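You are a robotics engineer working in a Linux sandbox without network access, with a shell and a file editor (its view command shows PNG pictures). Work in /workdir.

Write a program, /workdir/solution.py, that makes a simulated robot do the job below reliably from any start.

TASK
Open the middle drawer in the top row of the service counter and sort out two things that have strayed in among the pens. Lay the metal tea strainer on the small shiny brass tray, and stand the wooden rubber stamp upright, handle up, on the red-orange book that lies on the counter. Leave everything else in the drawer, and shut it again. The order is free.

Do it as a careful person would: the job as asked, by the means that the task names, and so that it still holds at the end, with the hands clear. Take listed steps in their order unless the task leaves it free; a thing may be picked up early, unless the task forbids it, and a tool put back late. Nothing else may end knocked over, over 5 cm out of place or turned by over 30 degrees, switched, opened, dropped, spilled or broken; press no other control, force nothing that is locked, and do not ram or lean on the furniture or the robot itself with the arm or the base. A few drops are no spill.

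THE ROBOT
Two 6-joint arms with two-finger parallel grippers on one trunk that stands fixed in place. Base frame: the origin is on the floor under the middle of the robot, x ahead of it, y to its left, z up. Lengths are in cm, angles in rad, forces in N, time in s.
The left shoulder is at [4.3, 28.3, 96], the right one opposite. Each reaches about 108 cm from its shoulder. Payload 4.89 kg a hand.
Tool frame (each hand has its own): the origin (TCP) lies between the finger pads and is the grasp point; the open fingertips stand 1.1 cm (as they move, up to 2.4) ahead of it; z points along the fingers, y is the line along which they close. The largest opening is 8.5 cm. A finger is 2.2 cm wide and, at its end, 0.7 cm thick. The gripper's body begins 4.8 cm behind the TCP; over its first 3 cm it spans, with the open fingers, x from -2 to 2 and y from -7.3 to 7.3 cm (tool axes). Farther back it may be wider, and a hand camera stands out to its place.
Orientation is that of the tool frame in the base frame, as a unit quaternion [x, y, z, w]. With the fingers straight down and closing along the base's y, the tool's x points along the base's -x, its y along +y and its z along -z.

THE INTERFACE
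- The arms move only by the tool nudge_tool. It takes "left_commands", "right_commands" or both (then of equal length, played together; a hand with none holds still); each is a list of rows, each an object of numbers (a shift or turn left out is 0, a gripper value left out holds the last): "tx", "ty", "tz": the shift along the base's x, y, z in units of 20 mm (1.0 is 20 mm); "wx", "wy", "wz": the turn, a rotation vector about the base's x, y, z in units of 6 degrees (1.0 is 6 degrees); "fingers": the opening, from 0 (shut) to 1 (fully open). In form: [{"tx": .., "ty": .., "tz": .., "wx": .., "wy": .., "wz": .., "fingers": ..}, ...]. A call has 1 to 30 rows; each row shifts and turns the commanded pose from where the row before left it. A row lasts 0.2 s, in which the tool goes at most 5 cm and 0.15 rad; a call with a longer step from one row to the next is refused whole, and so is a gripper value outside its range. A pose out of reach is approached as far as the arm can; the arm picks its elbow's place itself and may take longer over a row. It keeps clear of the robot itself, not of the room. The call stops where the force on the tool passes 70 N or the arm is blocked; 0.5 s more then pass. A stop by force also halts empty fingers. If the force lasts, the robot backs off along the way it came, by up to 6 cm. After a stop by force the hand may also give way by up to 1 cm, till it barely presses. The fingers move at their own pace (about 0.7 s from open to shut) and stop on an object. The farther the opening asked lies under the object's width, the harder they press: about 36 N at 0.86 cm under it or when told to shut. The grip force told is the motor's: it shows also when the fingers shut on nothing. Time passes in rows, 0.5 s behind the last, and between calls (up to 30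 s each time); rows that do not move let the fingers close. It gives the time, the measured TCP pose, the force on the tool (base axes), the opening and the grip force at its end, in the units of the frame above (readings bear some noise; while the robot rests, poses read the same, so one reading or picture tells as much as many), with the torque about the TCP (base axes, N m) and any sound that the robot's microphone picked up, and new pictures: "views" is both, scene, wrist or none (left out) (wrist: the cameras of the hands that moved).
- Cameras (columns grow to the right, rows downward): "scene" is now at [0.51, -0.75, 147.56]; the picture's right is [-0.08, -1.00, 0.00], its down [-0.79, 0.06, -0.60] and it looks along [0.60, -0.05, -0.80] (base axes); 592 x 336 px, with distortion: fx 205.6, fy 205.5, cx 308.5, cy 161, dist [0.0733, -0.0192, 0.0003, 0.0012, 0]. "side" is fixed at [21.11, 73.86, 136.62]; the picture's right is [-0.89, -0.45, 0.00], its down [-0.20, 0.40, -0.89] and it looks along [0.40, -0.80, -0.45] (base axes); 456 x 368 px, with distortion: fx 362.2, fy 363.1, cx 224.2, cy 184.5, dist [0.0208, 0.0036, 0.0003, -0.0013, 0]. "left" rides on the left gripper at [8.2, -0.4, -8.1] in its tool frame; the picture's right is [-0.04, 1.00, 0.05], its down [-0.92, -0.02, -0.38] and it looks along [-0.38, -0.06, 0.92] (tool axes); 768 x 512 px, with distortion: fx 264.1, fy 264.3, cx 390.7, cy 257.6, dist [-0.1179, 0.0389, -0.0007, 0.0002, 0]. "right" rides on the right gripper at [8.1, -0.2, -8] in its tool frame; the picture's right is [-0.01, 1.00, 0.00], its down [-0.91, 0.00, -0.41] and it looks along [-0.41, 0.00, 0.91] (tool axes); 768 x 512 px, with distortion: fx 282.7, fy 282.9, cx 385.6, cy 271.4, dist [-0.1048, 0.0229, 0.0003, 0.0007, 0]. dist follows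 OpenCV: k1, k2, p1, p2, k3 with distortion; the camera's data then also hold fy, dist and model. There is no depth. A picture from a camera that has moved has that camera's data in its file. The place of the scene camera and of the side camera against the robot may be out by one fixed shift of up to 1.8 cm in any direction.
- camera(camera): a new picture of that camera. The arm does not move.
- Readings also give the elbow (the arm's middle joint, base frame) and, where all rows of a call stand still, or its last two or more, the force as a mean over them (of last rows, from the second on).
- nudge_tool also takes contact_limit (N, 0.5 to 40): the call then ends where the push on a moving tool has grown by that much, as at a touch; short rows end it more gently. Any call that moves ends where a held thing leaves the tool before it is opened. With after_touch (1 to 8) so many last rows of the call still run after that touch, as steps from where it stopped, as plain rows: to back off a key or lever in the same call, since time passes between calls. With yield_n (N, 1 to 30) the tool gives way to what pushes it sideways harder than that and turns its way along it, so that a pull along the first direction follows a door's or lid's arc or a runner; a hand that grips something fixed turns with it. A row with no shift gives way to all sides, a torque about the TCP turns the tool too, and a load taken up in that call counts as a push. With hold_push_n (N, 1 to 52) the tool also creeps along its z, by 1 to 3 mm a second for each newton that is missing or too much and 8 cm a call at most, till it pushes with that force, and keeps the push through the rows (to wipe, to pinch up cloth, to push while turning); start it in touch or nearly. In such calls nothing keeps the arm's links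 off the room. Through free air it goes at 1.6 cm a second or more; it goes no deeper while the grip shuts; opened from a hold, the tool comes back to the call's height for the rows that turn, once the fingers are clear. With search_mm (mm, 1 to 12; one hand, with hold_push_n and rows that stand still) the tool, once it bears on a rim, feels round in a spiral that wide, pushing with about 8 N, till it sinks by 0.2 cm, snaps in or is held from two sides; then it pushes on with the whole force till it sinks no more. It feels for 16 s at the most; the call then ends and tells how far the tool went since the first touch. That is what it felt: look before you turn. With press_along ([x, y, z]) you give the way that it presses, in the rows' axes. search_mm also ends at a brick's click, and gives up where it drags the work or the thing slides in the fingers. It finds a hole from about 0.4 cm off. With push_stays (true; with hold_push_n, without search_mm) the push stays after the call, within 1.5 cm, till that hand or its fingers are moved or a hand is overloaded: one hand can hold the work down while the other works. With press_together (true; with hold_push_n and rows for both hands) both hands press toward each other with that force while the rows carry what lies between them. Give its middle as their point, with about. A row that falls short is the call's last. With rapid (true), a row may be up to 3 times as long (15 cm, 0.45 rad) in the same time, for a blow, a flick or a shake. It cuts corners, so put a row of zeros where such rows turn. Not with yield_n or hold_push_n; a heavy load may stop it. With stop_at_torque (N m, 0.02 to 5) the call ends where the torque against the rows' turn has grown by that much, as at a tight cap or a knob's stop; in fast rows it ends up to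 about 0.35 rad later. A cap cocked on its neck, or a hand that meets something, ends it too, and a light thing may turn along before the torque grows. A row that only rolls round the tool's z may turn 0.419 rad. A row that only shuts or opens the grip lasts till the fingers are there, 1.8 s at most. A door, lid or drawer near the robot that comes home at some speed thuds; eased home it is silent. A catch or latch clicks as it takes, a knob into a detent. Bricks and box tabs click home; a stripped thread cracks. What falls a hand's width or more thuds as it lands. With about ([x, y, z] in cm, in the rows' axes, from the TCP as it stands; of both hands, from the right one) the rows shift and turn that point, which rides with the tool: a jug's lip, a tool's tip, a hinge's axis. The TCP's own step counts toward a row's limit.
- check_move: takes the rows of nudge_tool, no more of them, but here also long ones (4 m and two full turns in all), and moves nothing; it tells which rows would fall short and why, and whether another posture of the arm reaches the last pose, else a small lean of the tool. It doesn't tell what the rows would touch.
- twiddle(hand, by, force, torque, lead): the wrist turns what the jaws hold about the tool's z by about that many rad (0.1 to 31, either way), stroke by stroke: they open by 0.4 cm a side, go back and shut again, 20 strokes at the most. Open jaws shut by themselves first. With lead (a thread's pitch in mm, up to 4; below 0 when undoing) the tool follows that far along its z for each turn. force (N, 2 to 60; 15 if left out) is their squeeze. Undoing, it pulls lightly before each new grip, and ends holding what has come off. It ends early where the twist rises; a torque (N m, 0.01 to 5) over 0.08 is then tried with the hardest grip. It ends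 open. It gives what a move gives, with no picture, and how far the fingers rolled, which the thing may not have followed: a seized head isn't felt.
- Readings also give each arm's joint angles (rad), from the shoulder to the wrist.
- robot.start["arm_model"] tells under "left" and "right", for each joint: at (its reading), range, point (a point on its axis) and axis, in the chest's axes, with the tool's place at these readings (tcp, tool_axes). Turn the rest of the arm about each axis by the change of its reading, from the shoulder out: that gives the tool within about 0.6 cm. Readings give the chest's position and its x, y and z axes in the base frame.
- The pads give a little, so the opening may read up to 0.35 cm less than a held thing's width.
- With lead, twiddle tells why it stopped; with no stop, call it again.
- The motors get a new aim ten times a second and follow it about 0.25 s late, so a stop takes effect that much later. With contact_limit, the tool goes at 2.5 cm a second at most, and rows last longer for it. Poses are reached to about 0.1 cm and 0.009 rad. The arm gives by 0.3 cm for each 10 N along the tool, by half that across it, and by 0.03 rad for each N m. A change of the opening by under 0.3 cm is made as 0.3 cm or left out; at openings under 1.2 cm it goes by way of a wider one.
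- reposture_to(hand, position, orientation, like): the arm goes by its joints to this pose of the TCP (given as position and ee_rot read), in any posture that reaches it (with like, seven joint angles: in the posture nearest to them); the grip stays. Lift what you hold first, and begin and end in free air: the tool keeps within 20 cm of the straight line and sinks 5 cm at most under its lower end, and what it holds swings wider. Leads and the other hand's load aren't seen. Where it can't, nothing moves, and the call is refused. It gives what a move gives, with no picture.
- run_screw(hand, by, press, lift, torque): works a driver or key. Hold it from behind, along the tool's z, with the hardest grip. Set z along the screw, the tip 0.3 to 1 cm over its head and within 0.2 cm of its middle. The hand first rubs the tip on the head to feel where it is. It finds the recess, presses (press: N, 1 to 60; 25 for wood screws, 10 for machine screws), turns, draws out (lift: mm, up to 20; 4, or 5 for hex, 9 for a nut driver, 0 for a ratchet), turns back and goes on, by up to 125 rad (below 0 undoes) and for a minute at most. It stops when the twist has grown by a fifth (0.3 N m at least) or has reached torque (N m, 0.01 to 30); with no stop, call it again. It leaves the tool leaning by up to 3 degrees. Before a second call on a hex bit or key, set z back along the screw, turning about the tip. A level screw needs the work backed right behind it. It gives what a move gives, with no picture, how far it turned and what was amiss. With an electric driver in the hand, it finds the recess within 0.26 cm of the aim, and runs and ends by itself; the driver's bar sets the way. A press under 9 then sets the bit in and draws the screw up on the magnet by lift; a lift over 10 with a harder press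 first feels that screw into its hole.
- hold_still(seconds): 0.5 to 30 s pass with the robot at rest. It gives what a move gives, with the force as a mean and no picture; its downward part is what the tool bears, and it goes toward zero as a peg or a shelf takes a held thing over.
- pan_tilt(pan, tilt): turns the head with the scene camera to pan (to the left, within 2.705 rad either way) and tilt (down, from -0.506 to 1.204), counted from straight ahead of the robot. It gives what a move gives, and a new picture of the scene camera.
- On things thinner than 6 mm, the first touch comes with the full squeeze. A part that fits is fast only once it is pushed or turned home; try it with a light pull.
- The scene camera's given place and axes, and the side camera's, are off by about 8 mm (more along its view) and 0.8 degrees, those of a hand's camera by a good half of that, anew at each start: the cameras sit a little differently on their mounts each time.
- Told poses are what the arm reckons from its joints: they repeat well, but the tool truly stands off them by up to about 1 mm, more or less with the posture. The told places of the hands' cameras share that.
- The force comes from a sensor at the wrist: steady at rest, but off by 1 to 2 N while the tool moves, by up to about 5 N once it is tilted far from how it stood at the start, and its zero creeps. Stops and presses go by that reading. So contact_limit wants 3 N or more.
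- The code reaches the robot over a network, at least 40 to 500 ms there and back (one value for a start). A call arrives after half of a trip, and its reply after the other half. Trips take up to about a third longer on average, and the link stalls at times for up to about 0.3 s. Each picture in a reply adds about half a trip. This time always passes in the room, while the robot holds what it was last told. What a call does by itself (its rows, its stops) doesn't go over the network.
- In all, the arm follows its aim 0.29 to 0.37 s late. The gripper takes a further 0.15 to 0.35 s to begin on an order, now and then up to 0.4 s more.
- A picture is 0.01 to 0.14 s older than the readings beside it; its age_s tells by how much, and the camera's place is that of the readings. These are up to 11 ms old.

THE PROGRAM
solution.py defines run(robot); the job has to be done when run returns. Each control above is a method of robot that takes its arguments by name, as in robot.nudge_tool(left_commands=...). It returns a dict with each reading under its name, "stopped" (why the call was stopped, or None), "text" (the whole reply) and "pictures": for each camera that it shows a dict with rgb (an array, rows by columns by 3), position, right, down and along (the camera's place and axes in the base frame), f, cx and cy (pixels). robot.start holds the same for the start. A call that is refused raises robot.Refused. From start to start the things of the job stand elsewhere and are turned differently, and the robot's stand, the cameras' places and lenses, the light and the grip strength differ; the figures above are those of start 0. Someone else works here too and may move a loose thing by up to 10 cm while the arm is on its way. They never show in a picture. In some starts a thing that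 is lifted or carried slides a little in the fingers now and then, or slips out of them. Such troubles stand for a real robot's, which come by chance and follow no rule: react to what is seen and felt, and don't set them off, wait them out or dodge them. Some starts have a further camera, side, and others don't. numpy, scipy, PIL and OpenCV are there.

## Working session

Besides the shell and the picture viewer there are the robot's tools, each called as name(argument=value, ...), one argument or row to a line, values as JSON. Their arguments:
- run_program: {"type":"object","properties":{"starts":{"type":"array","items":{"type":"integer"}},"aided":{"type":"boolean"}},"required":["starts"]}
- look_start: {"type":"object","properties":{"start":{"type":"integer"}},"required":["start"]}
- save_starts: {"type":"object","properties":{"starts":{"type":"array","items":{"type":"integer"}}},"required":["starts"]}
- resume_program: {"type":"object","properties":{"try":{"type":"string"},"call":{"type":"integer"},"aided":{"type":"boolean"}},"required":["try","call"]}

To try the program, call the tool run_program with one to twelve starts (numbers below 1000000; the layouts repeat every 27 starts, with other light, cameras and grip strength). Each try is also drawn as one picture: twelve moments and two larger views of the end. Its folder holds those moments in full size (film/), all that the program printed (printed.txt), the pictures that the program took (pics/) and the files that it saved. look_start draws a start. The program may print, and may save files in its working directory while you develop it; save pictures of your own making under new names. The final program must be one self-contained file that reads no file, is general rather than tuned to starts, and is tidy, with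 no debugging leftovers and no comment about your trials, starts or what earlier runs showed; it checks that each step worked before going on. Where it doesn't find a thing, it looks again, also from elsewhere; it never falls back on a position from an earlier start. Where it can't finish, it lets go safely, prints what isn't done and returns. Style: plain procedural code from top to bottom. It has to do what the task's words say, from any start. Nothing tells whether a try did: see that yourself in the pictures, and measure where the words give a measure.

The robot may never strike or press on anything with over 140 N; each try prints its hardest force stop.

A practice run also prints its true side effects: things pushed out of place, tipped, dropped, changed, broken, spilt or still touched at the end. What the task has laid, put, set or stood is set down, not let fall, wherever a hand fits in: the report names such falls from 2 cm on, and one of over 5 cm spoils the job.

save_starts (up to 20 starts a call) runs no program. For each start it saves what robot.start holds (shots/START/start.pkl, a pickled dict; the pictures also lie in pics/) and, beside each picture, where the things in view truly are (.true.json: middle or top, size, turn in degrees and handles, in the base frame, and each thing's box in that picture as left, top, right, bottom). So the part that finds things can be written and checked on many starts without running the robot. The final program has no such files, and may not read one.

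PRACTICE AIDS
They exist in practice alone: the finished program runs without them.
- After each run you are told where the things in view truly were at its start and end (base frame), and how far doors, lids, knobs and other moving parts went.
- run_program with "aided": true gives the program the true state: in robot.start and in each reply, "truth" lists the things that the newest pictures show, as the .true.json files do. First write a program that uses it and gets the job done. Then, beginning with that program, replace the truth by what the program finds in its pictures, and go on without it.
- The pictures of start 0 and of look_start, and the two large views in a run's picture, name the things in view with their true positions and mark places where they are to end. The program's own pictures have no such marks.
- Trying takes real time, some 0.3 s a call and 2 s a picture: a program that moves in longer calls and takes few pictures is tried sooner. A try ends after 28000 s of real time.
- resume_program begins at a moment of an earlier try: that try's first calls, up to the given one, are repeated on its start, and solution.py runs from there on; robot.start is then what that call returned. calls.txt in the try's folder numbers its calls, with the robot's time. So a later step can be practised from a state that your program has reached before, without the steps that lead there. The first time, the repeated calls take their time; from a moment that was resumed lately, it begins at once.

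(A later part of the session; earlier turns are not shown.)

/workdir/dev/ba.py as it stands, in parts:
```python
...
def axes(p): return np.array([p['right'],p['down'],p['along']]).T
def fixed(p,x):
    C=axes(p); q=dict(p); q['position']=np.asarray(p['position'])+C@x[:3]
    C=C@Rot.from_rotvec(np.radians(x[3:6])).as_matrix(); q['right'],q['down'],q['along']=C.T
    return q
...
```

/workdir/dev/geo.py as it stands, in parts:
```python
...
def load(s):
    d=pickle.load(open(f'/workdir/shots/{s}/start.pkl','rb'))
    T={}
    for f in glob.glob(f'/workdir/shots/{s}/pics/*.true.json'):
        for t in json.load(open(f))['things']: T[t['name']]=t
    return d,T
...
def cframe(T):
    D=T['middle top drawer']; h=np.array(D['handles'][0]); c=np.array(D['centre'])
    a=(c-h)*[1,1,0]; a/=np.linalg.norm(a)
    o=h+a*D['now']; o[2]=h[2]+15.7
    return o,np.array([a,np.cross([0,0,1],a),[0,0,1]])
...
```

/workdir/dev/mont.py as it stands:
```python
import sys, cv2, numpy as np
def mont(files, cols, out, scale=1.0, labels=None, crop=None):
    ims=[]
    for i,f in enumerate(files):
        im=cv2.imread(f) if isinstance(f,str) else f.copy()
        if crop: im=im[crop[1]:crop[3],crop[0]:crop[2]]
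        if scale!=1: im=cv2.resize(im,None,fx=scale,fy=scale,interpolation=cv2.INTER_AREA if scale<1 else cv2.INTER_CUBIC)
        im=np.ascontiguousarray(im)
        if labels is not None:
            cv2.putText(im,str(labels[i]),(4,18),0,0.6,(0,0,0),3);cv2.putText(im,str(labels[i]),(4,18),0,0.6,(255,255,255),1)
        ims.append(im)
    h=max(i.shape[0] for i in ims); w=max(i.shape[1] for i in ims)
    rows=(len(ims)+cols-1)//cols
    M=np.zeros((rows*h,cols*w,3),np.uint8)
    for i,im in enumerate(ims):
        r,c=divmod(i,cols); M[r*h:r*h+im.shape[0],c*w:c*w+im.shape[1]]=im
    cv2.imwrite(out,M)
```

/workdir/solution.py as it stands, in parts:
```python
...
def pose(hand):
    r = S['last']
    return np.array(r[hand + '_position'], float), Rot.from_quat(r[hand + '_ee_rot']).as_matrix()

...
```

View /workdir/dev/m0.png

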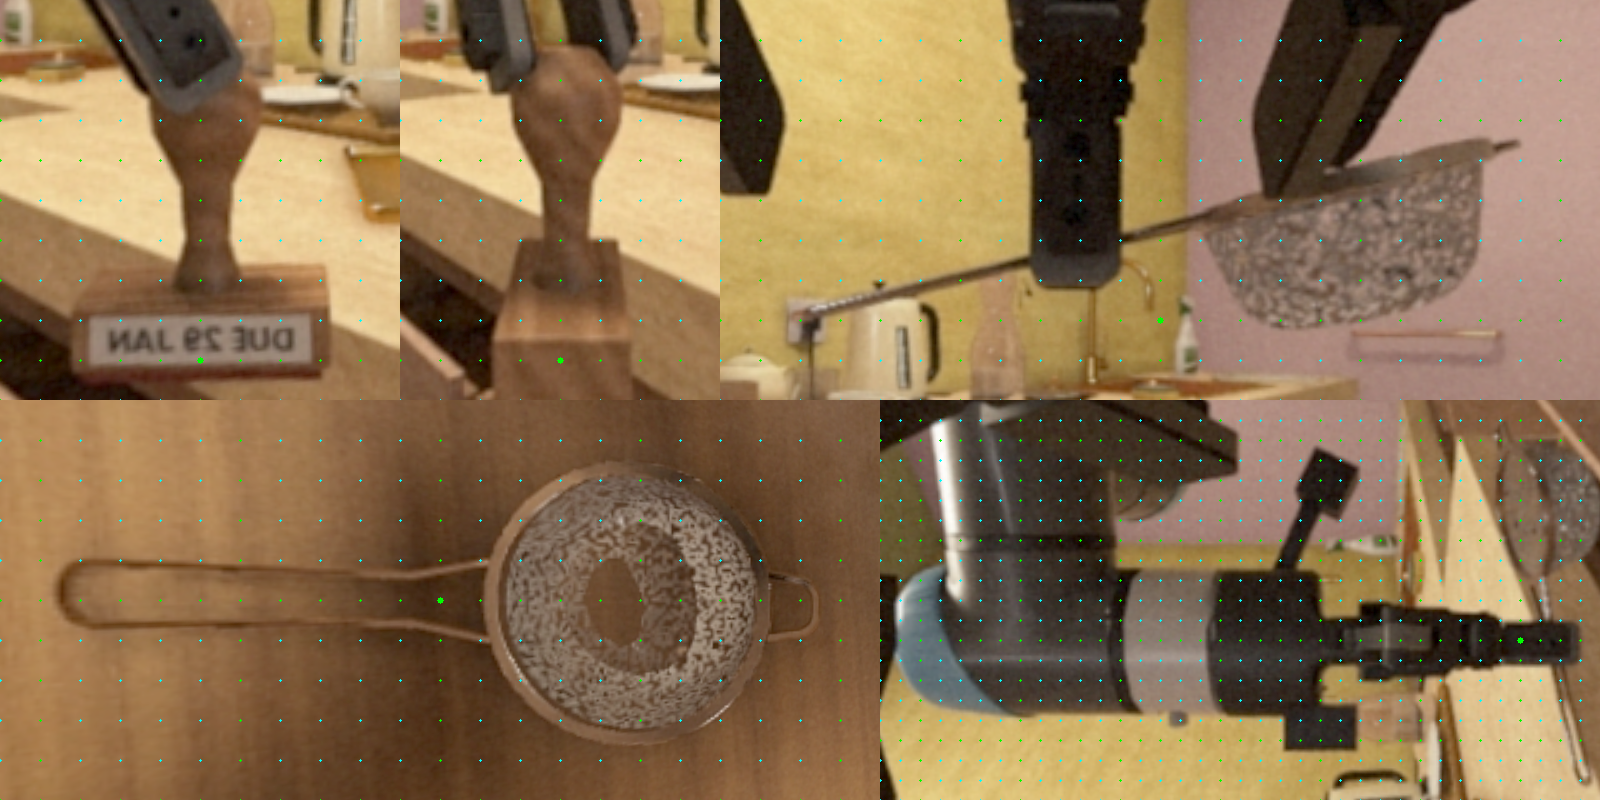

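View /workdir/dev/m1.png

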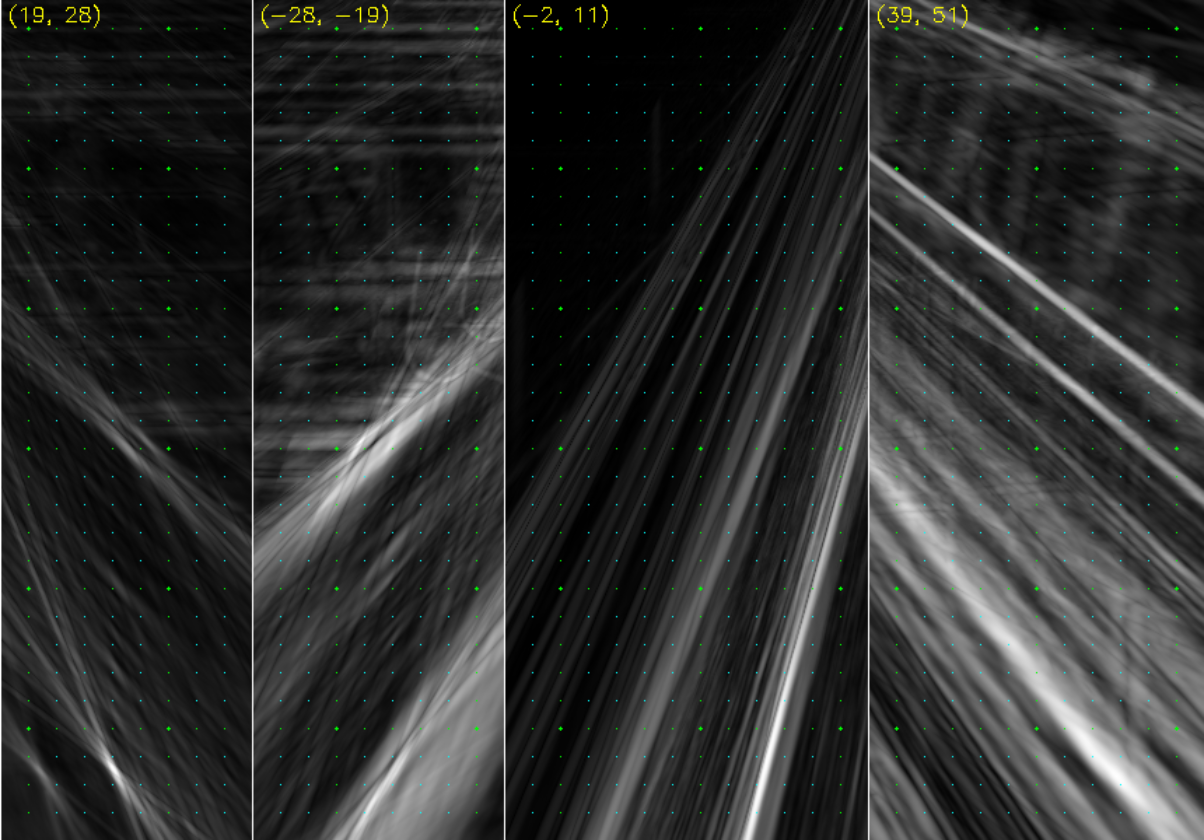

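```bash
cd /workdir
mkdir -p dev/parts; cat > dev/parts/10_head.py <<'E'
"""Take the tea strainer and the rubber stamp out of the middle top drawer, put them away, shut it.

Lengths are in cm. A pose is a 4 x 4 matrix in the base frame. The counter's frame has its origin in
the middle of the top's front edge, x into the counter, y to the left, z up. Things are found by
fitting their outlines to the edges in several pictures; every move is checked against a box model
of the furniture before it is made.
"""
import itertools

import cv2
import numpy as np
from scipy import ndimage
from scipy.optimize import least_squares
from scipy.spatial.transform import Rotation

X, Y, UP = np.eye(3)
HANDS = ("left", "right")
SIDE = {"left": 1, "right": -1}

# The furniture, in the counter's frame with the drawer shut.
COUNTER_WIDTH = 160.0
USUAL_COUNTER_HEIGHT = 85.0
SLAB = 7.3
HANDLE = np.array([-3.0, 0.0, -15.7])
BAR = 1.16
TRAVEL = 39.4
DRAWER_FLOOR = -26.6
DRAWER_INSIDE = (4.3, 44.0, 22.8)
WALL_TOP = -14.8
WALL = 1.0

# The things.
BOOK = (21.0, 13.9, 2.3)
TRAY = (22.0, 14.0, 1.4)
TRAY_FLOOR = 0.4
BLOCK = (6.2, 3.0, 1.95)
KNOB_HEIGHT, KNOB_RADIUS = 6.35, 1.38
RING_AT, RING_RADIUS = 4.6, 3.4


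# ---------------------------------------------------------------- geometry

def unit(v):
    v = np.asarray(v)
    return v / np.maximum(np.linalg.norm(v, axis=-1, keepdims=True), 1e-9)


def shift(v):
    """Pose that only moves by v; v may be a stack of vectors."""
    v = np.asarray(v, float)
    pose = np.tile(np.eye(4), v.shape[:-1] + (1, 1))
    pose[..., :3, 3] = v
    return pose


def turn(v):
    """Pose that only turns by the rotation vector v, in degrees; v may be a stack of vectors."""
    v = np.asarray(v, float)
    pose = shift(np.zeros_like(v))
    pose[..., :3, :3] = Rotation.from_rotvec(np.radians(v)).as_matrix()
    return pose


def apply(pose, points):
    """The points, given in the pose's frame, in the frame outside it."""
    points = np.asarray(points, float)
    moved = np.atleast_2d(points) @ np.swapaxes(pose[..., :3, :3], -1, -2) + pose[..., None, :3, 3]
    return moved[..., 0, :] if points.ndim == 1 else moved


def inside(pose, points):
    """The points in the pose's own frame."""
    return apply(np.linalg.inv(pose), points)


def grid(*axes):
    return np.stack(np.meshgrid(*axes, indexing="ij"), -1)


def angle_between(a, b):
    return np.degrees(Rotation.from_matrix(b[:3, :3] @ a[:3, :3].T).magnitude())


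E
cat > dev/parts/20_pictures.py <<'E'
# ---------------------------------------------------------------- pictures

def prepare(name, raw, readings):
    """A picture without lens distortion, with its edge directions and a mask of what is not gripper."""
    rows, cols = raw["rgb"].shape[:2]
    lens = np.array([[raw["f"], 0, raw["cx"]], [0, raw.get("fy", raw["f"]), raw["cy"]], [0, 0, 1.0]])
    pad = np.array([cols // 8, rows // 10]) * (name in HANDS)
    centre = lens[:2, 2] + pad
    pinhole = np.array([[raw["f"], 0, centre[0]], [0, raw["f"], centre[1]], [0, 0, 1.0]])
    maps = cv2.initUndistortRectifyMap(lens, np.asarray(raw.get("dist", np.zeros(5)), float), None, pinhole,
                                       (int(cols + 2 * pad[0]), int(rows + 2 * pad[1])), cv2.CV_32FC1)
    told = shift(raw["position"])
    told[:3, :3] = Rotation.from_matrix(np.transpose([raw["right"], raw["down"], raw["along"]])).as_matrix()
    rgb = cv2.remap(np.ascontiguousarray(raw["rgb"]), *maps, cv2.INTER_CUBIC, borderMode=cv2.BORDER_REPLICATE)
    free = (maps[0] > 2) & (maps[0] < cols - 3) & (maps[1] > 2) & (maps[1] < rows - 3)
    picture = {"name": name, "rgb": rgb, "f": raw["f"], "centre": centre, "told": told, "pose": told,
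               "free": free.astype(np.uint8), "edges": edge_directions(rgb) * free[..., None]}
    if name in HANDS:
        picture.update(tool=tool_pose(readings, name), width=readings[name + "_width"])
    return picture


def log_colours(rgb, blur):
    return np.log(cv2.GaussianBlur(rgb.astype(np.float32), (0, 0), blur) + 12)


def edge_directions(rgb):
    """Per pixel, cosine and sine of twice the gradient's angle, scaled from 0 (grain) to 1 (clear edge)."""
    colours = log_colours(rgb, 0.8)
    gx, gy = cv2.Sobel(colours, -1, 1, 0), cv2.Sobel(colours, -1, 0, 1)
    tensor = np.dstack([(gx * gx - gy * gy).sum(2), (2 * gx * gy).sum(2), (gx * gx + gy * gy).sum(2)])
    tensor = cv2.GaussianBlur(tensor, (0, 0), 0.8)
    strength = np.sqrt(tensor[..., 2:]) + 1e-4
    return tensor[..., :2] / (strength * (strength + 2 * np.median(strength)))


def pixels(picture, points):
    """Columns and rows of base-frame points; points behind the camera land far outside."""
    seen = (np.asarray(points) - picture["pose"][:3, 3]) @ picture["pose"][:3, :3]
    at = seen[..., :2] / np.maximum(seen[..., 2:], 0.5) * picture["f"] + picture["centre"]
    return np.where(seen[..., 2:] > 0.5, at, -1e4).astype(np.float32)


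def sample(image, at):
    """The image's values at a two-dimensional array of pixel places."""
    return cv2.remap(image, np.ascontiguousarray(at, np.float32), None, cv2.INTER_LINEAR)


def blank_out(picture, balls):
    """Marks what the balls (x, y, z, radius) hide, so that no edge there counts."""
    for ball in balls:
        ray = ball[:3] - picture["pose"][:3, 3]
        if ray @ picture["pose"][:3, 2] > ball[3] + 0.6:
            across = unit(np.cross(ray, picture["pose"][:3, 0]))
            angles = np.linspace(0, 2 * np.pi, 12, endpoint=False)[:, None]
            rim = ball[:3] + 1.1 * ball[3] * (np.cos(angles) * across + np.sin(angles) * np.cross(unit(ray), across))
            cv2.fillConvexPoly(picture["free"], pixels(picture, rim).astype(np.int32), 0)
    picture["edges"] *= picture["free"][..., None]


def tool_pose(readings, hand):
    pose = shift(readings[hand + "_position"])
    pose[:3, :3] = Rotation.from_quat(readings[hand + "_ee_rot"]).as_matrix()
    return pose


# ---------------------------------------------------------------- the hand cameras' true mounts

def pad_edges(width):
    """Points on the finger pads' outlines as a hand's camera sees them, and points just beside them."""
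    y = width / 2 + 0.03
    lines = [((0.87, y + 0.15, 1.1), (0.87, y + 0.55, 1.1), (0.07, 0, 0.06)),
             ((0.6, y, 1.1), (-0.6, y, 1.1), (0, -0.1, 0)),
             ((-1.1, y, 0.2), (-1.1, y, -2.3), (0, -0.1, 0))]
    on = np.concatenate([np.linspace(a, b, 5) * [1, s, 1] for a, b, _ in lines for s in (1, -1)])
    out = np.concatenate([np.tile(o, (5, 1)) * [1, s, 1] for _, _, o in lines for s in (1, -1)])
    return on, out


def measure_pads(pictures):
    """Where the pads' outlines truly lie in pictures with open fingers: points, pixels, and normals."""
    opened = [p for p in pictures if p["width"] > 8.3]
    first = dict(opened[0], pose=opened[0]["told"])
    light = np.mean([cv2.GaussianBlur(p["rgb"].mean(2).astype(np.float32), (0, 0), 0.7) for p in opened], 0)
    on, out = pad_edges(np.mean([p["width"] for p in opened]))
    steps = np.arange(-1.2, 1.21, 0.08)
    tries = on + grid(steps, steps, steps).reshape(-1, 1, 3)
    beside, within = (sample(light, pixels(first, apply(first["tool"], tries + s * out))) for s in (1, -1))
    best = tries[np.argmax(np.log((beside + 12) / (within + 12)).mean(1))]
    at = pixels(first, apply(first["tool"], best))
    along = np.repeat(unit(at[4::5] - at[::5]), 5, 0)
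    normal = along[:, ::-1] * [1, -1]
    normal *= np.sign(((pixels(first, apply(first["tool"], best + out)) - at) * normal).sum(1, keepdims=True))
    offsets = np.arange(-3.5, 3.51, 0.25)
    rise = np.maximum(np.gradient(sample(light, at[:, None] + offsets[:, None] * normal[:, None]), axis=1), 1e-3) ** 3
    return first, apply(first["tool"], on), at + normal * (rise @ offsets / rise.sum(1))[:, None], normal


def matched_rays(pictures):
    """For pairs of pictures, the rays (in the cameras' axes) of the details that both show."""
    sift = cv2.SIFT_create(1500, contrastThreshold=0.01)
    for picture in pictures:
        if "rays" not in picture:
            grey = cv2.createCLAHE(2.0, (6, 4)).apply(cv2.cvtColor(picture["rgb"], cv2.COLOR_RGB2GRAY))
            spots, picture["details"] = sift.detectAndCompute(grey, cv2.erode(picture["free"], np.ones((9, 9))))
            at = (np.reshape([s.pt for s in spots], (-1, 2)) - 0.25 - picture["centre"]) / picture["f"]
            picture["rays"] = unit(np.c_[at, np.ones(len(at))])
    pairs = []
    for a, b in itertools.combinations([p for p in pictures if len(p["rays"]) > 10], 2):
        if np.linalg.norm(a["told"][:3, 3] - b["told"][:3, 3]) > 4:
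            nearest = cv2.BFMatcher().knnMatch(a["details"], b["details"], k=2)
            good = np.array([(m.queryIdx, m.trainIdx) for m, n in nearest if m.distance < 0.75 * n.distance])
            if len(good) > 5:
                pairs.append((a, b, a["rays"][good[:, 0]], b["rays"][good[:, 1]]))
    return pairs


def fit_mount(pictures):
    """The correction to a hand camera's told pose that makes its pictures agree with each other and the pads."""
    first, pad_points, pad_pixels, pad_normals = measure_pads(pictures)
    pairs = matched_rays(pictures)

    def misfit(x):
        mount = shift(x[:3]) @ turn(x[3:])
        off = pixels(dict(first, pose=first["told"] @ mount), pad_points) - pad_pixels
        parts = [0.7 * x, 0.7 * (off * pad_normals).sum(1)]
        for a, b, rays_a, rays_b in pairs:
            pose_a, pose_b = a["told"] @ mount, b["told"] @ mount
            rays_a, rays_b = rays_a @ pose_a[:3, :3].T, rays_b @ pose_b[:3, :3].T
            plane_a, plane_b = (np.cross(pose_a[:3, 3] - pose_b[:3, 3], r) for r in (rays_a, rays_b))
            parts.append(a["f"] * (plane_a * rays_b).sum(1) / np.sqrt((plane_a ** 2 + plane_b ** 2).sum(1)))
        return np.concatenate(parts)

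    x = np.zeros(6)
    keep = np.abs(misfit(x)) < 8
    keep[:6 + len(pad_points)] = True
    for loss, scale in (("soft_l1", 1.0), ("cauchy", 0.7)):
        x = least_squares(lambda v: misfit(v - 1)[keep], x + 1, loss=loss, f_scale=scale, diff_step=0.01).x - 1
    return shift(x[:3]) @ turn(x[3:])


E
cat > dev/parts/30_outlines.py <<'E'
# ---------------------------------------------------------------- outlines and their fit to pictures
# An outline is an array of rows: a point, the edge's direction there, the normal of the face that has to
# look at the camera (zero if the edge always shows), and for round parts the radius to the silhouette.

def stroke(a, b, count, facing=(0, 0, 0), radius=0.0):
    a, b = np.asarray(a, float), np.asarray(b, float)
    points = a + (np.arange(count)[:, None] + 0.5) / count * (b - a)
    return np.c_[points, np.tile(np.r_[unit(b - a), facing, radius], (count, 1))]


def rod(a, b, count, radius):
    return np.vstack([stroke(a, b, count, radius=radius), stroke(b, a, count, radius=radius)])


def circle(centre, radius, count, facing=(0, 0, 0), bulge=0.0):
    spins = turn(np.arange(count)[:, None] * 360 / count * UP)
    return np.c_[centre + radius * spins[:, :3, 0], spins[:, :3, 1], np.tile(np.r_[facing, bulge], (count, 1))]


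def rectangle(centre, u, v, gap, facing=(0, 0, 0)):
    corners = [centre + u + v, centre - u + v, centre - u - v, centre + u - v]
    return np.vstack([stroke(a, b, max(1, round(np.linalg.norm(b - a) / gap)), facing)
                      for a, b in zip(corners, corners[1:] + corners[:1])])


def posed(pose, outline):
    return np.c_[apply(pose, outline[:, :3]), outline[:, 3:6] @ pose[:3, :3].T, outline[:, 6:9] @ pose[:3, :3].T,
                 outline[:, 9]]


def counter_outline():
    end = COUNTER_WIDTH / 2
    return np.vstack([stroke((0, -end, 0), (0, end, 0), 100), stroke((0, -end, -SLAB), (0, end, -SLAB), 30, -X),
                      stroke((0, end, 0), (22, end, 0), 25), stroke((0, -end, 0), (22, -end, 0), 25)])


def handle_outline():
    return np.vstack([rod((0, -6.3, 0), (0, 6.3, 0), 14, BAR / 2)]
                     + [rod((1.2, y, 0), (3.4, y, 0), 5, BAR / 2) for y in (-7.6, 7.6)])


def lid_outline(size):
    return rectangle(size[2] * UP, size[0] / 2 * X, size[1] / 2 * Y, 1.2)


def stamp_outline(rest):
    half = np.diag(BLOCK) / 2
    faces = [rectangle(half[2] + s * half[i], half[i - 1], half[i - 2], 1.3, s * np.eye(3)[i])
             for i in range(3) for s in (1, -1) if s * rest[2, i] > -0.7]
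    neck = [rod((0, 0, 2.6), (0, 0, 4.4), 3, 0.58)]
    knob = circle(apply(rest, KNOB_HEIGHT * UP), 0, 24, bulge=KNOB_RADIUS)
    return np.vstack([posed(rest, np.vstack(faces + neck)), knob])


def strainer_outline(rest):
    wires = [stroke((x0, s * y0, 0), (x1, s * y1, 0), count) for s in (1, -1) for x0, y0, x1, y1, count in
             ((-8.6, 0.75, -0.8, 0.57, 11), (-0.8, 0.57, 1.1, 0.92, 2), (8.2, 0.75, 8.9, 0.7, 1))]
    ends = [stroke((x, -0.4, 0), (x, 0.4, 0), 2) for x in (-9.15, 9.15)]
    rings = [circle(RING_AT * X, RING_RADIUS, 28), circle(RING_AT * X, RING_RADIUS - 0.4, 14, UP)]
    return posed(rest, np.vstack(wires + ends + rings))


def project_outline(picture, outline, poses):
    """Pixels, doubled normal angle (cosine, sine) and visibility of the outline's points, for each pose."""
    to_camera = (np.linalg.inv(picture["pose"]) @ poses).astype(np.float32)
    rows = np.ascontiguousarray(np.swapaxes(to_camera[:, :3, :3], 0, 1))
    outline = outline.astype(np.float32)
    x, y, z = rows @ outline[:, :3].T + to_camera[:, :3, 3].T[..., None]
    tx, ty, tz = rows @ outline[:, 3:6].T
    fx, fy, fz = rows @ outline[:, 6:9].T
    shows = (fx * x + fy * y + fz * z <= 0) & (z > 2)
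    nx, ny, nz = y * tz - z * ty, z * tx - x * tz, x * ty - y * tx
    flat = nx * nx + ny * ny + 1e-9
    out = outline[:, 9] / np.sqrt(flat + nz * nz)
    zoom = np.float32(picture["f"]) / np.maximum(z + out * nz, 1)
    at = np.dstack([(x + out * nx) * zoom, (y + out * ny) * zoom]) + picture["centre"].astype(np.float32)
    return at, (nx * nx - ny * ny) / flat, 2 * nx * ny / flat, shows


def agreement(pictures, outline, poses, blur=0.0):
    """How well the pictures' edges run along the outline at each pose: about 0 for chance, 1 at best.

    With blur (cm) the edges are smeared, so that poses that far off still score.
    """
    total, seen, wanted = np.zeros((3, len(poses)))
    for picture in pictures:
        edges = picture["edges"]
        smear = blur * picture["f"] / np.linalg.norm(poses[:, :3, 3].mean(0) - picture["pose"][:3, 3])
        if smear > 0.6:
            edges = cv2.GaussianBlur(edges, (0, 0), smear)
        for first in range(0, len(poses), 500):
            part = slice(first, first + 500)
            at, cosine, sine, shows = project_outline(picture, outline, poses[part])
            found = sample(edges, at)
            total[part] += ((found[..., 0] * cosine + found[..., 1] * sine) * shows).sum(1)
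            seen[part] += (sample(picture["free"], at) * shows).sum(1)
            wanted[part] += shows.sum(1)
    return total / np.maximum(seen, 0.6 * wanted + 1)


def polish(pictures, outline, pose, reach):
    """The best pose near the given one and its score; reach is x, y, z (cm) and three turns (degrees), own axes."""
    free = np.flatnonzero(reach)
    pattern = grid(*[np.linspace(-1, 1, 5 if len(free) < 4 else 3)] * len(free)).reshape(-1, len(free))
    steps = np.zeros((len(pattern), 6))
    steps[:, free] = pattern[np.argsort(np.abs(pattern).sum(1))] * np.asarray(reach)[free]
    for scale in (1, 0.5, 0.25, 0.1) if len(free) < 4 else (0.7, 0.5, 0.35, 0.25, 0.17, 0.11, 0.07, 0.04):
        poses = pose @ shift(scale * steps[:, :3]) @ turn(scale * steps[:, 3:])
        scores = agreement(pictures, outline, poses, 0.3 * scale * max(reach[:3]) * (scale > 0.2))
        pose = poses[np.argmax(scores)]
    return pose, scores.max()


E
cat > dev/parts/40_counter.py <<'E'
# ---------------------------------------------------------------- finding the counter, the book and the tray

def brightness_steps(pictures, frame, xs, ys, axis):
    """Seen from above on the frame's plane: by how much it gets lighter along the axis, from -1 to 1."""
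    points = apply(frame, grid(xs, ys, [0])[:, :, 0])
    total, seen = 0, 0
    for picture in pictures:
        at = pixels(picture, points)
        light = np.log(sample(picture["rgb"], at).mean(2, dtype=np.float32) + 12)
        free = cv2.erode(sample(picture["free"], at), np.ones((5, 5)))
        total = total + np.clip((np.roll(light, -2, axis) - np.roll(light, 2, axis)) / 0.7, -1, 1) * free
        seen = seen + free
    return total / np.maximum(seen, 1.5)


def counter_from_above(pictures):
    """The counter's rough pose: its top is a light area with a long straight edge toward the robot."""
    span = np.arange(-170.0, 171.0)
    points = grid(span, span, [USUAL_COUNTER_HEIGHT])[:, :, 0]
    near = np.linalg.norm(points[..., :2], axis=2) < 150
    total, seen = 0, 0
    for picture in pictures:
        at = pixels(picture, points)
        light = sample(picture["rgb"], at).mean(2, dtype=np.float32)
        free = sample(picture["free"], at) * near
        total = total + np.clip(light / np.percentile(light[free > 0], 92), 0.3, 1) * free
        seen = seen + free
    light, known = np.float32(total / np.maximum(seen, 1)), np.float32(seen > 0)
    best = (-np.inf, 0, 0)
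    for yaw in np.arange(-75.0, 75.1):
        at = apply(turn(yaw * UP), grid(np.arange(25.0, 125.0), span[40:-40], [0])[:, :, 0])[..., 1::-1] - span[0]
        values, valid = sample(light, at), sample(known, at) > 0.99
        rise = ((values[3:] - values[:-3]) * valid[3:] * valid[:-3]).sum(1)
        best = max(best, (rise.max(), yaw, 26.5 + np.argmax(rise)))
    frame = turn(best[1] * UP) @ shift([best[2], 0, USUAL_COUNTER_HEIGHT])
    rise = brightness_steps(pictures, frame, np.arange(2.0, 20.0), span, 1).mean(0)
    width = int(COUNTER_WIDTH)
    both_ends = ndimage.gaussian_filter1d(rise[:-width] - rise[width:], 1.5)
    return frame @ shift((span[np.argmax(both_ends)] + width / 2) * Y)


E
cat > dev/parts/50_body.py <<'E'
# ---------------------------------------------------------------- the robot's shape and reach

def pad_advance(width):
    """How far the fingertips stand ahead of the TCP at this opening."""
    return np.sqrt(5.75 ** 2 - (width / 2 - 0.56) ** 2) - 3.3


def hand_balls(width):
    """The gripper with its camera and the wrist as balls (x, y, z, radius) in the tool's frame."""
    y, tip = width / 2, pad_advance(width)
    knuckle = (6.2 - 0.7 * (1 - width / 8.5) ** 2, -6.35 - 2.35 * width / 8.5)
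    finger = [(x, y + 0.38, tip - back, 0.42) for x in (-0.7, 0.7) for back in (0.42, 1.3)]
    finger += [(x, y + 0.7, tip - back, 0.75) for x in (-0.45, 0.45) for back in (2.1, 3.2)]
    finger += [(x, y + 0.9, tip - 4.6, 1.1) for x in (-0.9, 0.9)]
    finger += [(0, *spot, 0.95) for spot in np.linspace((y + 2.35, tip - 5.1), (knuckle[0] - 0.2, knuckle[1]), 5)]
    finger += [(0, y + 1.6, tip - 4.1, 0.9), (0, y / 2 + 1.2, tip - 7.0, 2.0), (0, 3.6, -8.3, 1.9)]
    body = [(0, 0, -7.8, 2.6), (7.9, 0, -9.5, 2.2), (5.2, 0, -10.9, 1.0)]
    body += [(-4.3, side, z, 1.5) for side in (-0.8, 0.8) for z in (-9.2, -10.8)]
    body += [(0, 0, z, 4.0) for z in np.arange(-11.5, -28, -2.0)]
    return np.vstack([finger, np.multiply(finger, [1, -1, 1, 1]), body])


def arm_balls(hand, poses):
    """For tool poses: balls round wrist, forearm and upper arm, the joints' slack (cm or so), the wrist's roll."""
    upper, fore, inward = 42.5, 39.2, -SIDE[hand]
    base = np.array([6.0, 42.0 * SIDE[hand], 96.0])
    ahead = poses[:, :3, 2]
    wrist = poses[:, :3, 3] - 24.2 * ahead
    away = np.maximum(np.linalg.norm((wrist - base)[:, :2], axis=1), 13.5)
    swing = np.arctan2(*(wrist - base).T[1::-1]) - np.arcsin(13.4 * inward / away)
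    out = np.c_[np.cos(swing), np.sin(swing), 0 * swing]
    across = np.cross(UP, out)
    link = unit(np.cross(ahead, across))
    knee = wrist - 10 * link
    far, high = ((knee - base) * out).sum(1), (knee - base)[:, 2]
    stretch = np.hypot(far, high)
    rise = np.arctan2(high, far) + np.arccos(np.clip((upper**2 + stretch**2 - fore**2) / (2 * upper * stretch), -1, 1))
    elbow = base + upper * (np.cos(rise)[:, None] * out + np.sin(rise)[:, None] * UP)
    end = knee - 12.7 * inward * across
    pitch = np.arctan2(link[:, 2], (link * out).sum(1)) - np.arctan2((end - elbow)[:, 2], ((end - elbow) * out).sum(1))
    roll = np.arctan2((poses[:, :3, 1] * link).sum(1), (poses[:, :3, 1] * np.cross(link, ahead)).sum(1))
    slack = np.min([upper + fore - 0.6 - stretch, stretch - 17, away - 22, 30 * (3.0 - np.abs(roll)),
                    30 * (0.88 - np.abs((ahead * across).sum(1))), 30 * (4.6 - pitch), 30 * (pitch + 1.0)], 0)
    limbs = [(wrist - 4 * link, knee - 2.5 * link, 4, 4.2), (knee, end - 2.5 * inward * across, 5, 4.4),
             (end, elbow, 8, 4.8), (elbow, elbow + 13.8 * inward * across, 2, 7.0),
             (elbow + 13.8 * inward * across, base + 13.8 * inward * across, 8, 6.5)]
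    balls = [np.c_[a + s * (b - a), np.full(len(poses), radius)]
             for a, b, count, radius in limbs for s in np.linspace(0, 1, count)]
    return np.stack(balls, 1), slack, roll


def moved_balls(pose, balls):
    centres = apply(pose, balls[:, :3])
    return np.concatenate([centres, np.broadcast_to(balls[:, 3:], centres.shape[:-1] + (1,))], -1)


def whole_arm(readings, hand):
    """Balls round a hand and its arm as they stand."""
    pose = tool_pose(readings, hand)
    return np.vstack([moved_balls(pose, hand_balls(readings[hand + "_width"])), arm_balls(hand, pose[None])[0][0]])


E
cat > dev/build.py <<'E'
import glob,sys
src=''.join(open(f).read() for f in sorted(glob.glob('/workdir/dev/parts/*.py'))).rstrip()+'\n'
open('/workdir/dev/core.py','w').write(src)
if len(sys.argv)>1:
    if sys.argv[1]!='final': src+='\n\n'+''.join(open('/workdir/dev/'+a+'.py').read() for a in sys.argv[1:])
    open('/workdir/solution.py','w').write(src)
E
cat > dev/t4.py <<'E'
import geo,time
from core import *
from mont import mont
np.set_printoptions(precision=2,suppress=True,linewidth=200)
out=[];ims=[]
for s in range(40):
    d,T=geo.load(s); o,A=geo.cframe(T); C=shift(o+3*A[0]); C[:3,:3]=A.T
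    t=time.time()
    P=[prepare(c,d['pictures'][c],d) for c in ('scene','left','right')]
    for p in P:
        if p['name'] in HANDS: p['pose']=p['told']@fit_mount([dict(p)])
        for h in HANDS: blank_out(p,whole_arm(d,h))
    F=counter_from_above(P); G,sc=polish(P,counter_outline(),F,(2,3,2,0,0,2))
    e=lambda F:np.r_[inside(C,F[:3,3]),np.degrees((np.linalg.inv(C)@F)[1,0])]
    out.append(np.r_[e(F),e(G),sc,time.time()-t])
    if abs(e(G)).max()>1.5: print(s,out[-1])
    if s in (8,):
        for p in P: ims.append(cv2.resize(np.where(p['free'][...,None],p['rgb'],p['rgb']//2+np.uint8([0,90,0]))[...,::-1],(560,360)))
out=np.array(out);print(out.mean(0),out.std(0),out.min(0),out.max(0),sep='\n')
mont(ims,3,'dev/m0.png')
E
python3 dev/build.py; python3 dev/t4.py
```

```text
2 [ 0.42 -1.04  0.7   0.25 -1.77  1.36  3.68 -0.49  0.59  0.83]
4 [ 1.73 -3.9  -1.    0.26 -0.3  -1.54  1.46 -0.36  0.72  0.8 ]
5 [ 0.94 -0.15  0.3   0.25 -0.63 -1.85  1.42 -0.25  0.54  0.89]
7 [ 0.45 -2.18 -0.6   0.26  0.37 -1.88 -0.52  0.2   0.77  0.83]
8 [-1.47  1.97  0.8   0.5  -1.93  2.05  0.86  0.2   0.57  0.77]
11 [ 1.08 -2.15 -0.1  -0.03 -0.91  2.11  2.12 -0.03  0.75  0.79]
13 [ 1.03  0.03 -0.4  -0.   -0.51  2.91  1.92  0.14  0.69  0.82]
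15 [-0.41 -0.44  1.   -0.26 -0.75 -2.12  1.48  0.1   0.74  0.86]
17 [ 0.8  -0.72  0.8  -0.25 -1.98  1.34  4.36  0.17  0.75  0.83]
21 [ 0.76 -0.48 -0.5  -0.24 -0.59 -1.17  1.68 -0.02  0.76  0.84]
22 [ 1.75 -2.44 -0.8  -0.75 -0.62 -0.22  1.66  0.11  0.72  0.81]
23 [-0.08 76.51 -0.5   0.25  0.38 73.15 -0.44 -0.19  0.34  0.83]
25 [ 0.6  -1.11 -0.6  -0.75 -0.71  3.04  1.86 -0.21  0.6   0.79]
26 [ 0.86  0.49  0.6  -1.26 -1.28  3.21  2.54  0.06  0.71  0.84]
27 [-1.49 -4.39  0.4   3.5  -2.93 -1.09  2.72  3.08  0.46  0.79]
30 [ 1.13 -0.78  0.6  -0.24 -0.8   0.64  2.54 -0.1   0.73  0.75]
31 [ 0.72  2.89 -1.   -0.74 -0.61  1.67  0.9  -0.32  0.55  0.75]
32 [ 0.94 -0.15  0.3   0.25 -2.18  5.44  3.9   0.17  0.67  0.81]
34 [ 0.61 -4.97 -0.6   1.26  0.55 -5.18 -0.32 -0.06  0.45  0.76]
35 [-0.45 -0.03  0.8   0.5   0.89 -2.65 -0.52 -0.04  0.51  0.83]
37 [ 0.85 43.73 -0.4  -0.48  0.37 38.58 -0.4   0.18  0.52  0.75]
39 [-0.8   1.47  0.8   1.01 -0.71  2.25  1.68 -0.01  0.7   0.76]
[ 0.45  2.47  0.05  0.03 -0.44  3.17  1.13  0.05  0.68  0.81]
[ 0.78 13.81  0.6   0.78  0.81 12.83  1.21  0.52  0.11  0.04]
[-1.49 -4.97 -1.   -1.26 -2.93 -5.18 -0.66 -0.49  0.34  0.74]
[ 1.91 76.51  1.    3.5   0.89 73.15  4.36  3.08  0.82  0.92]
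```

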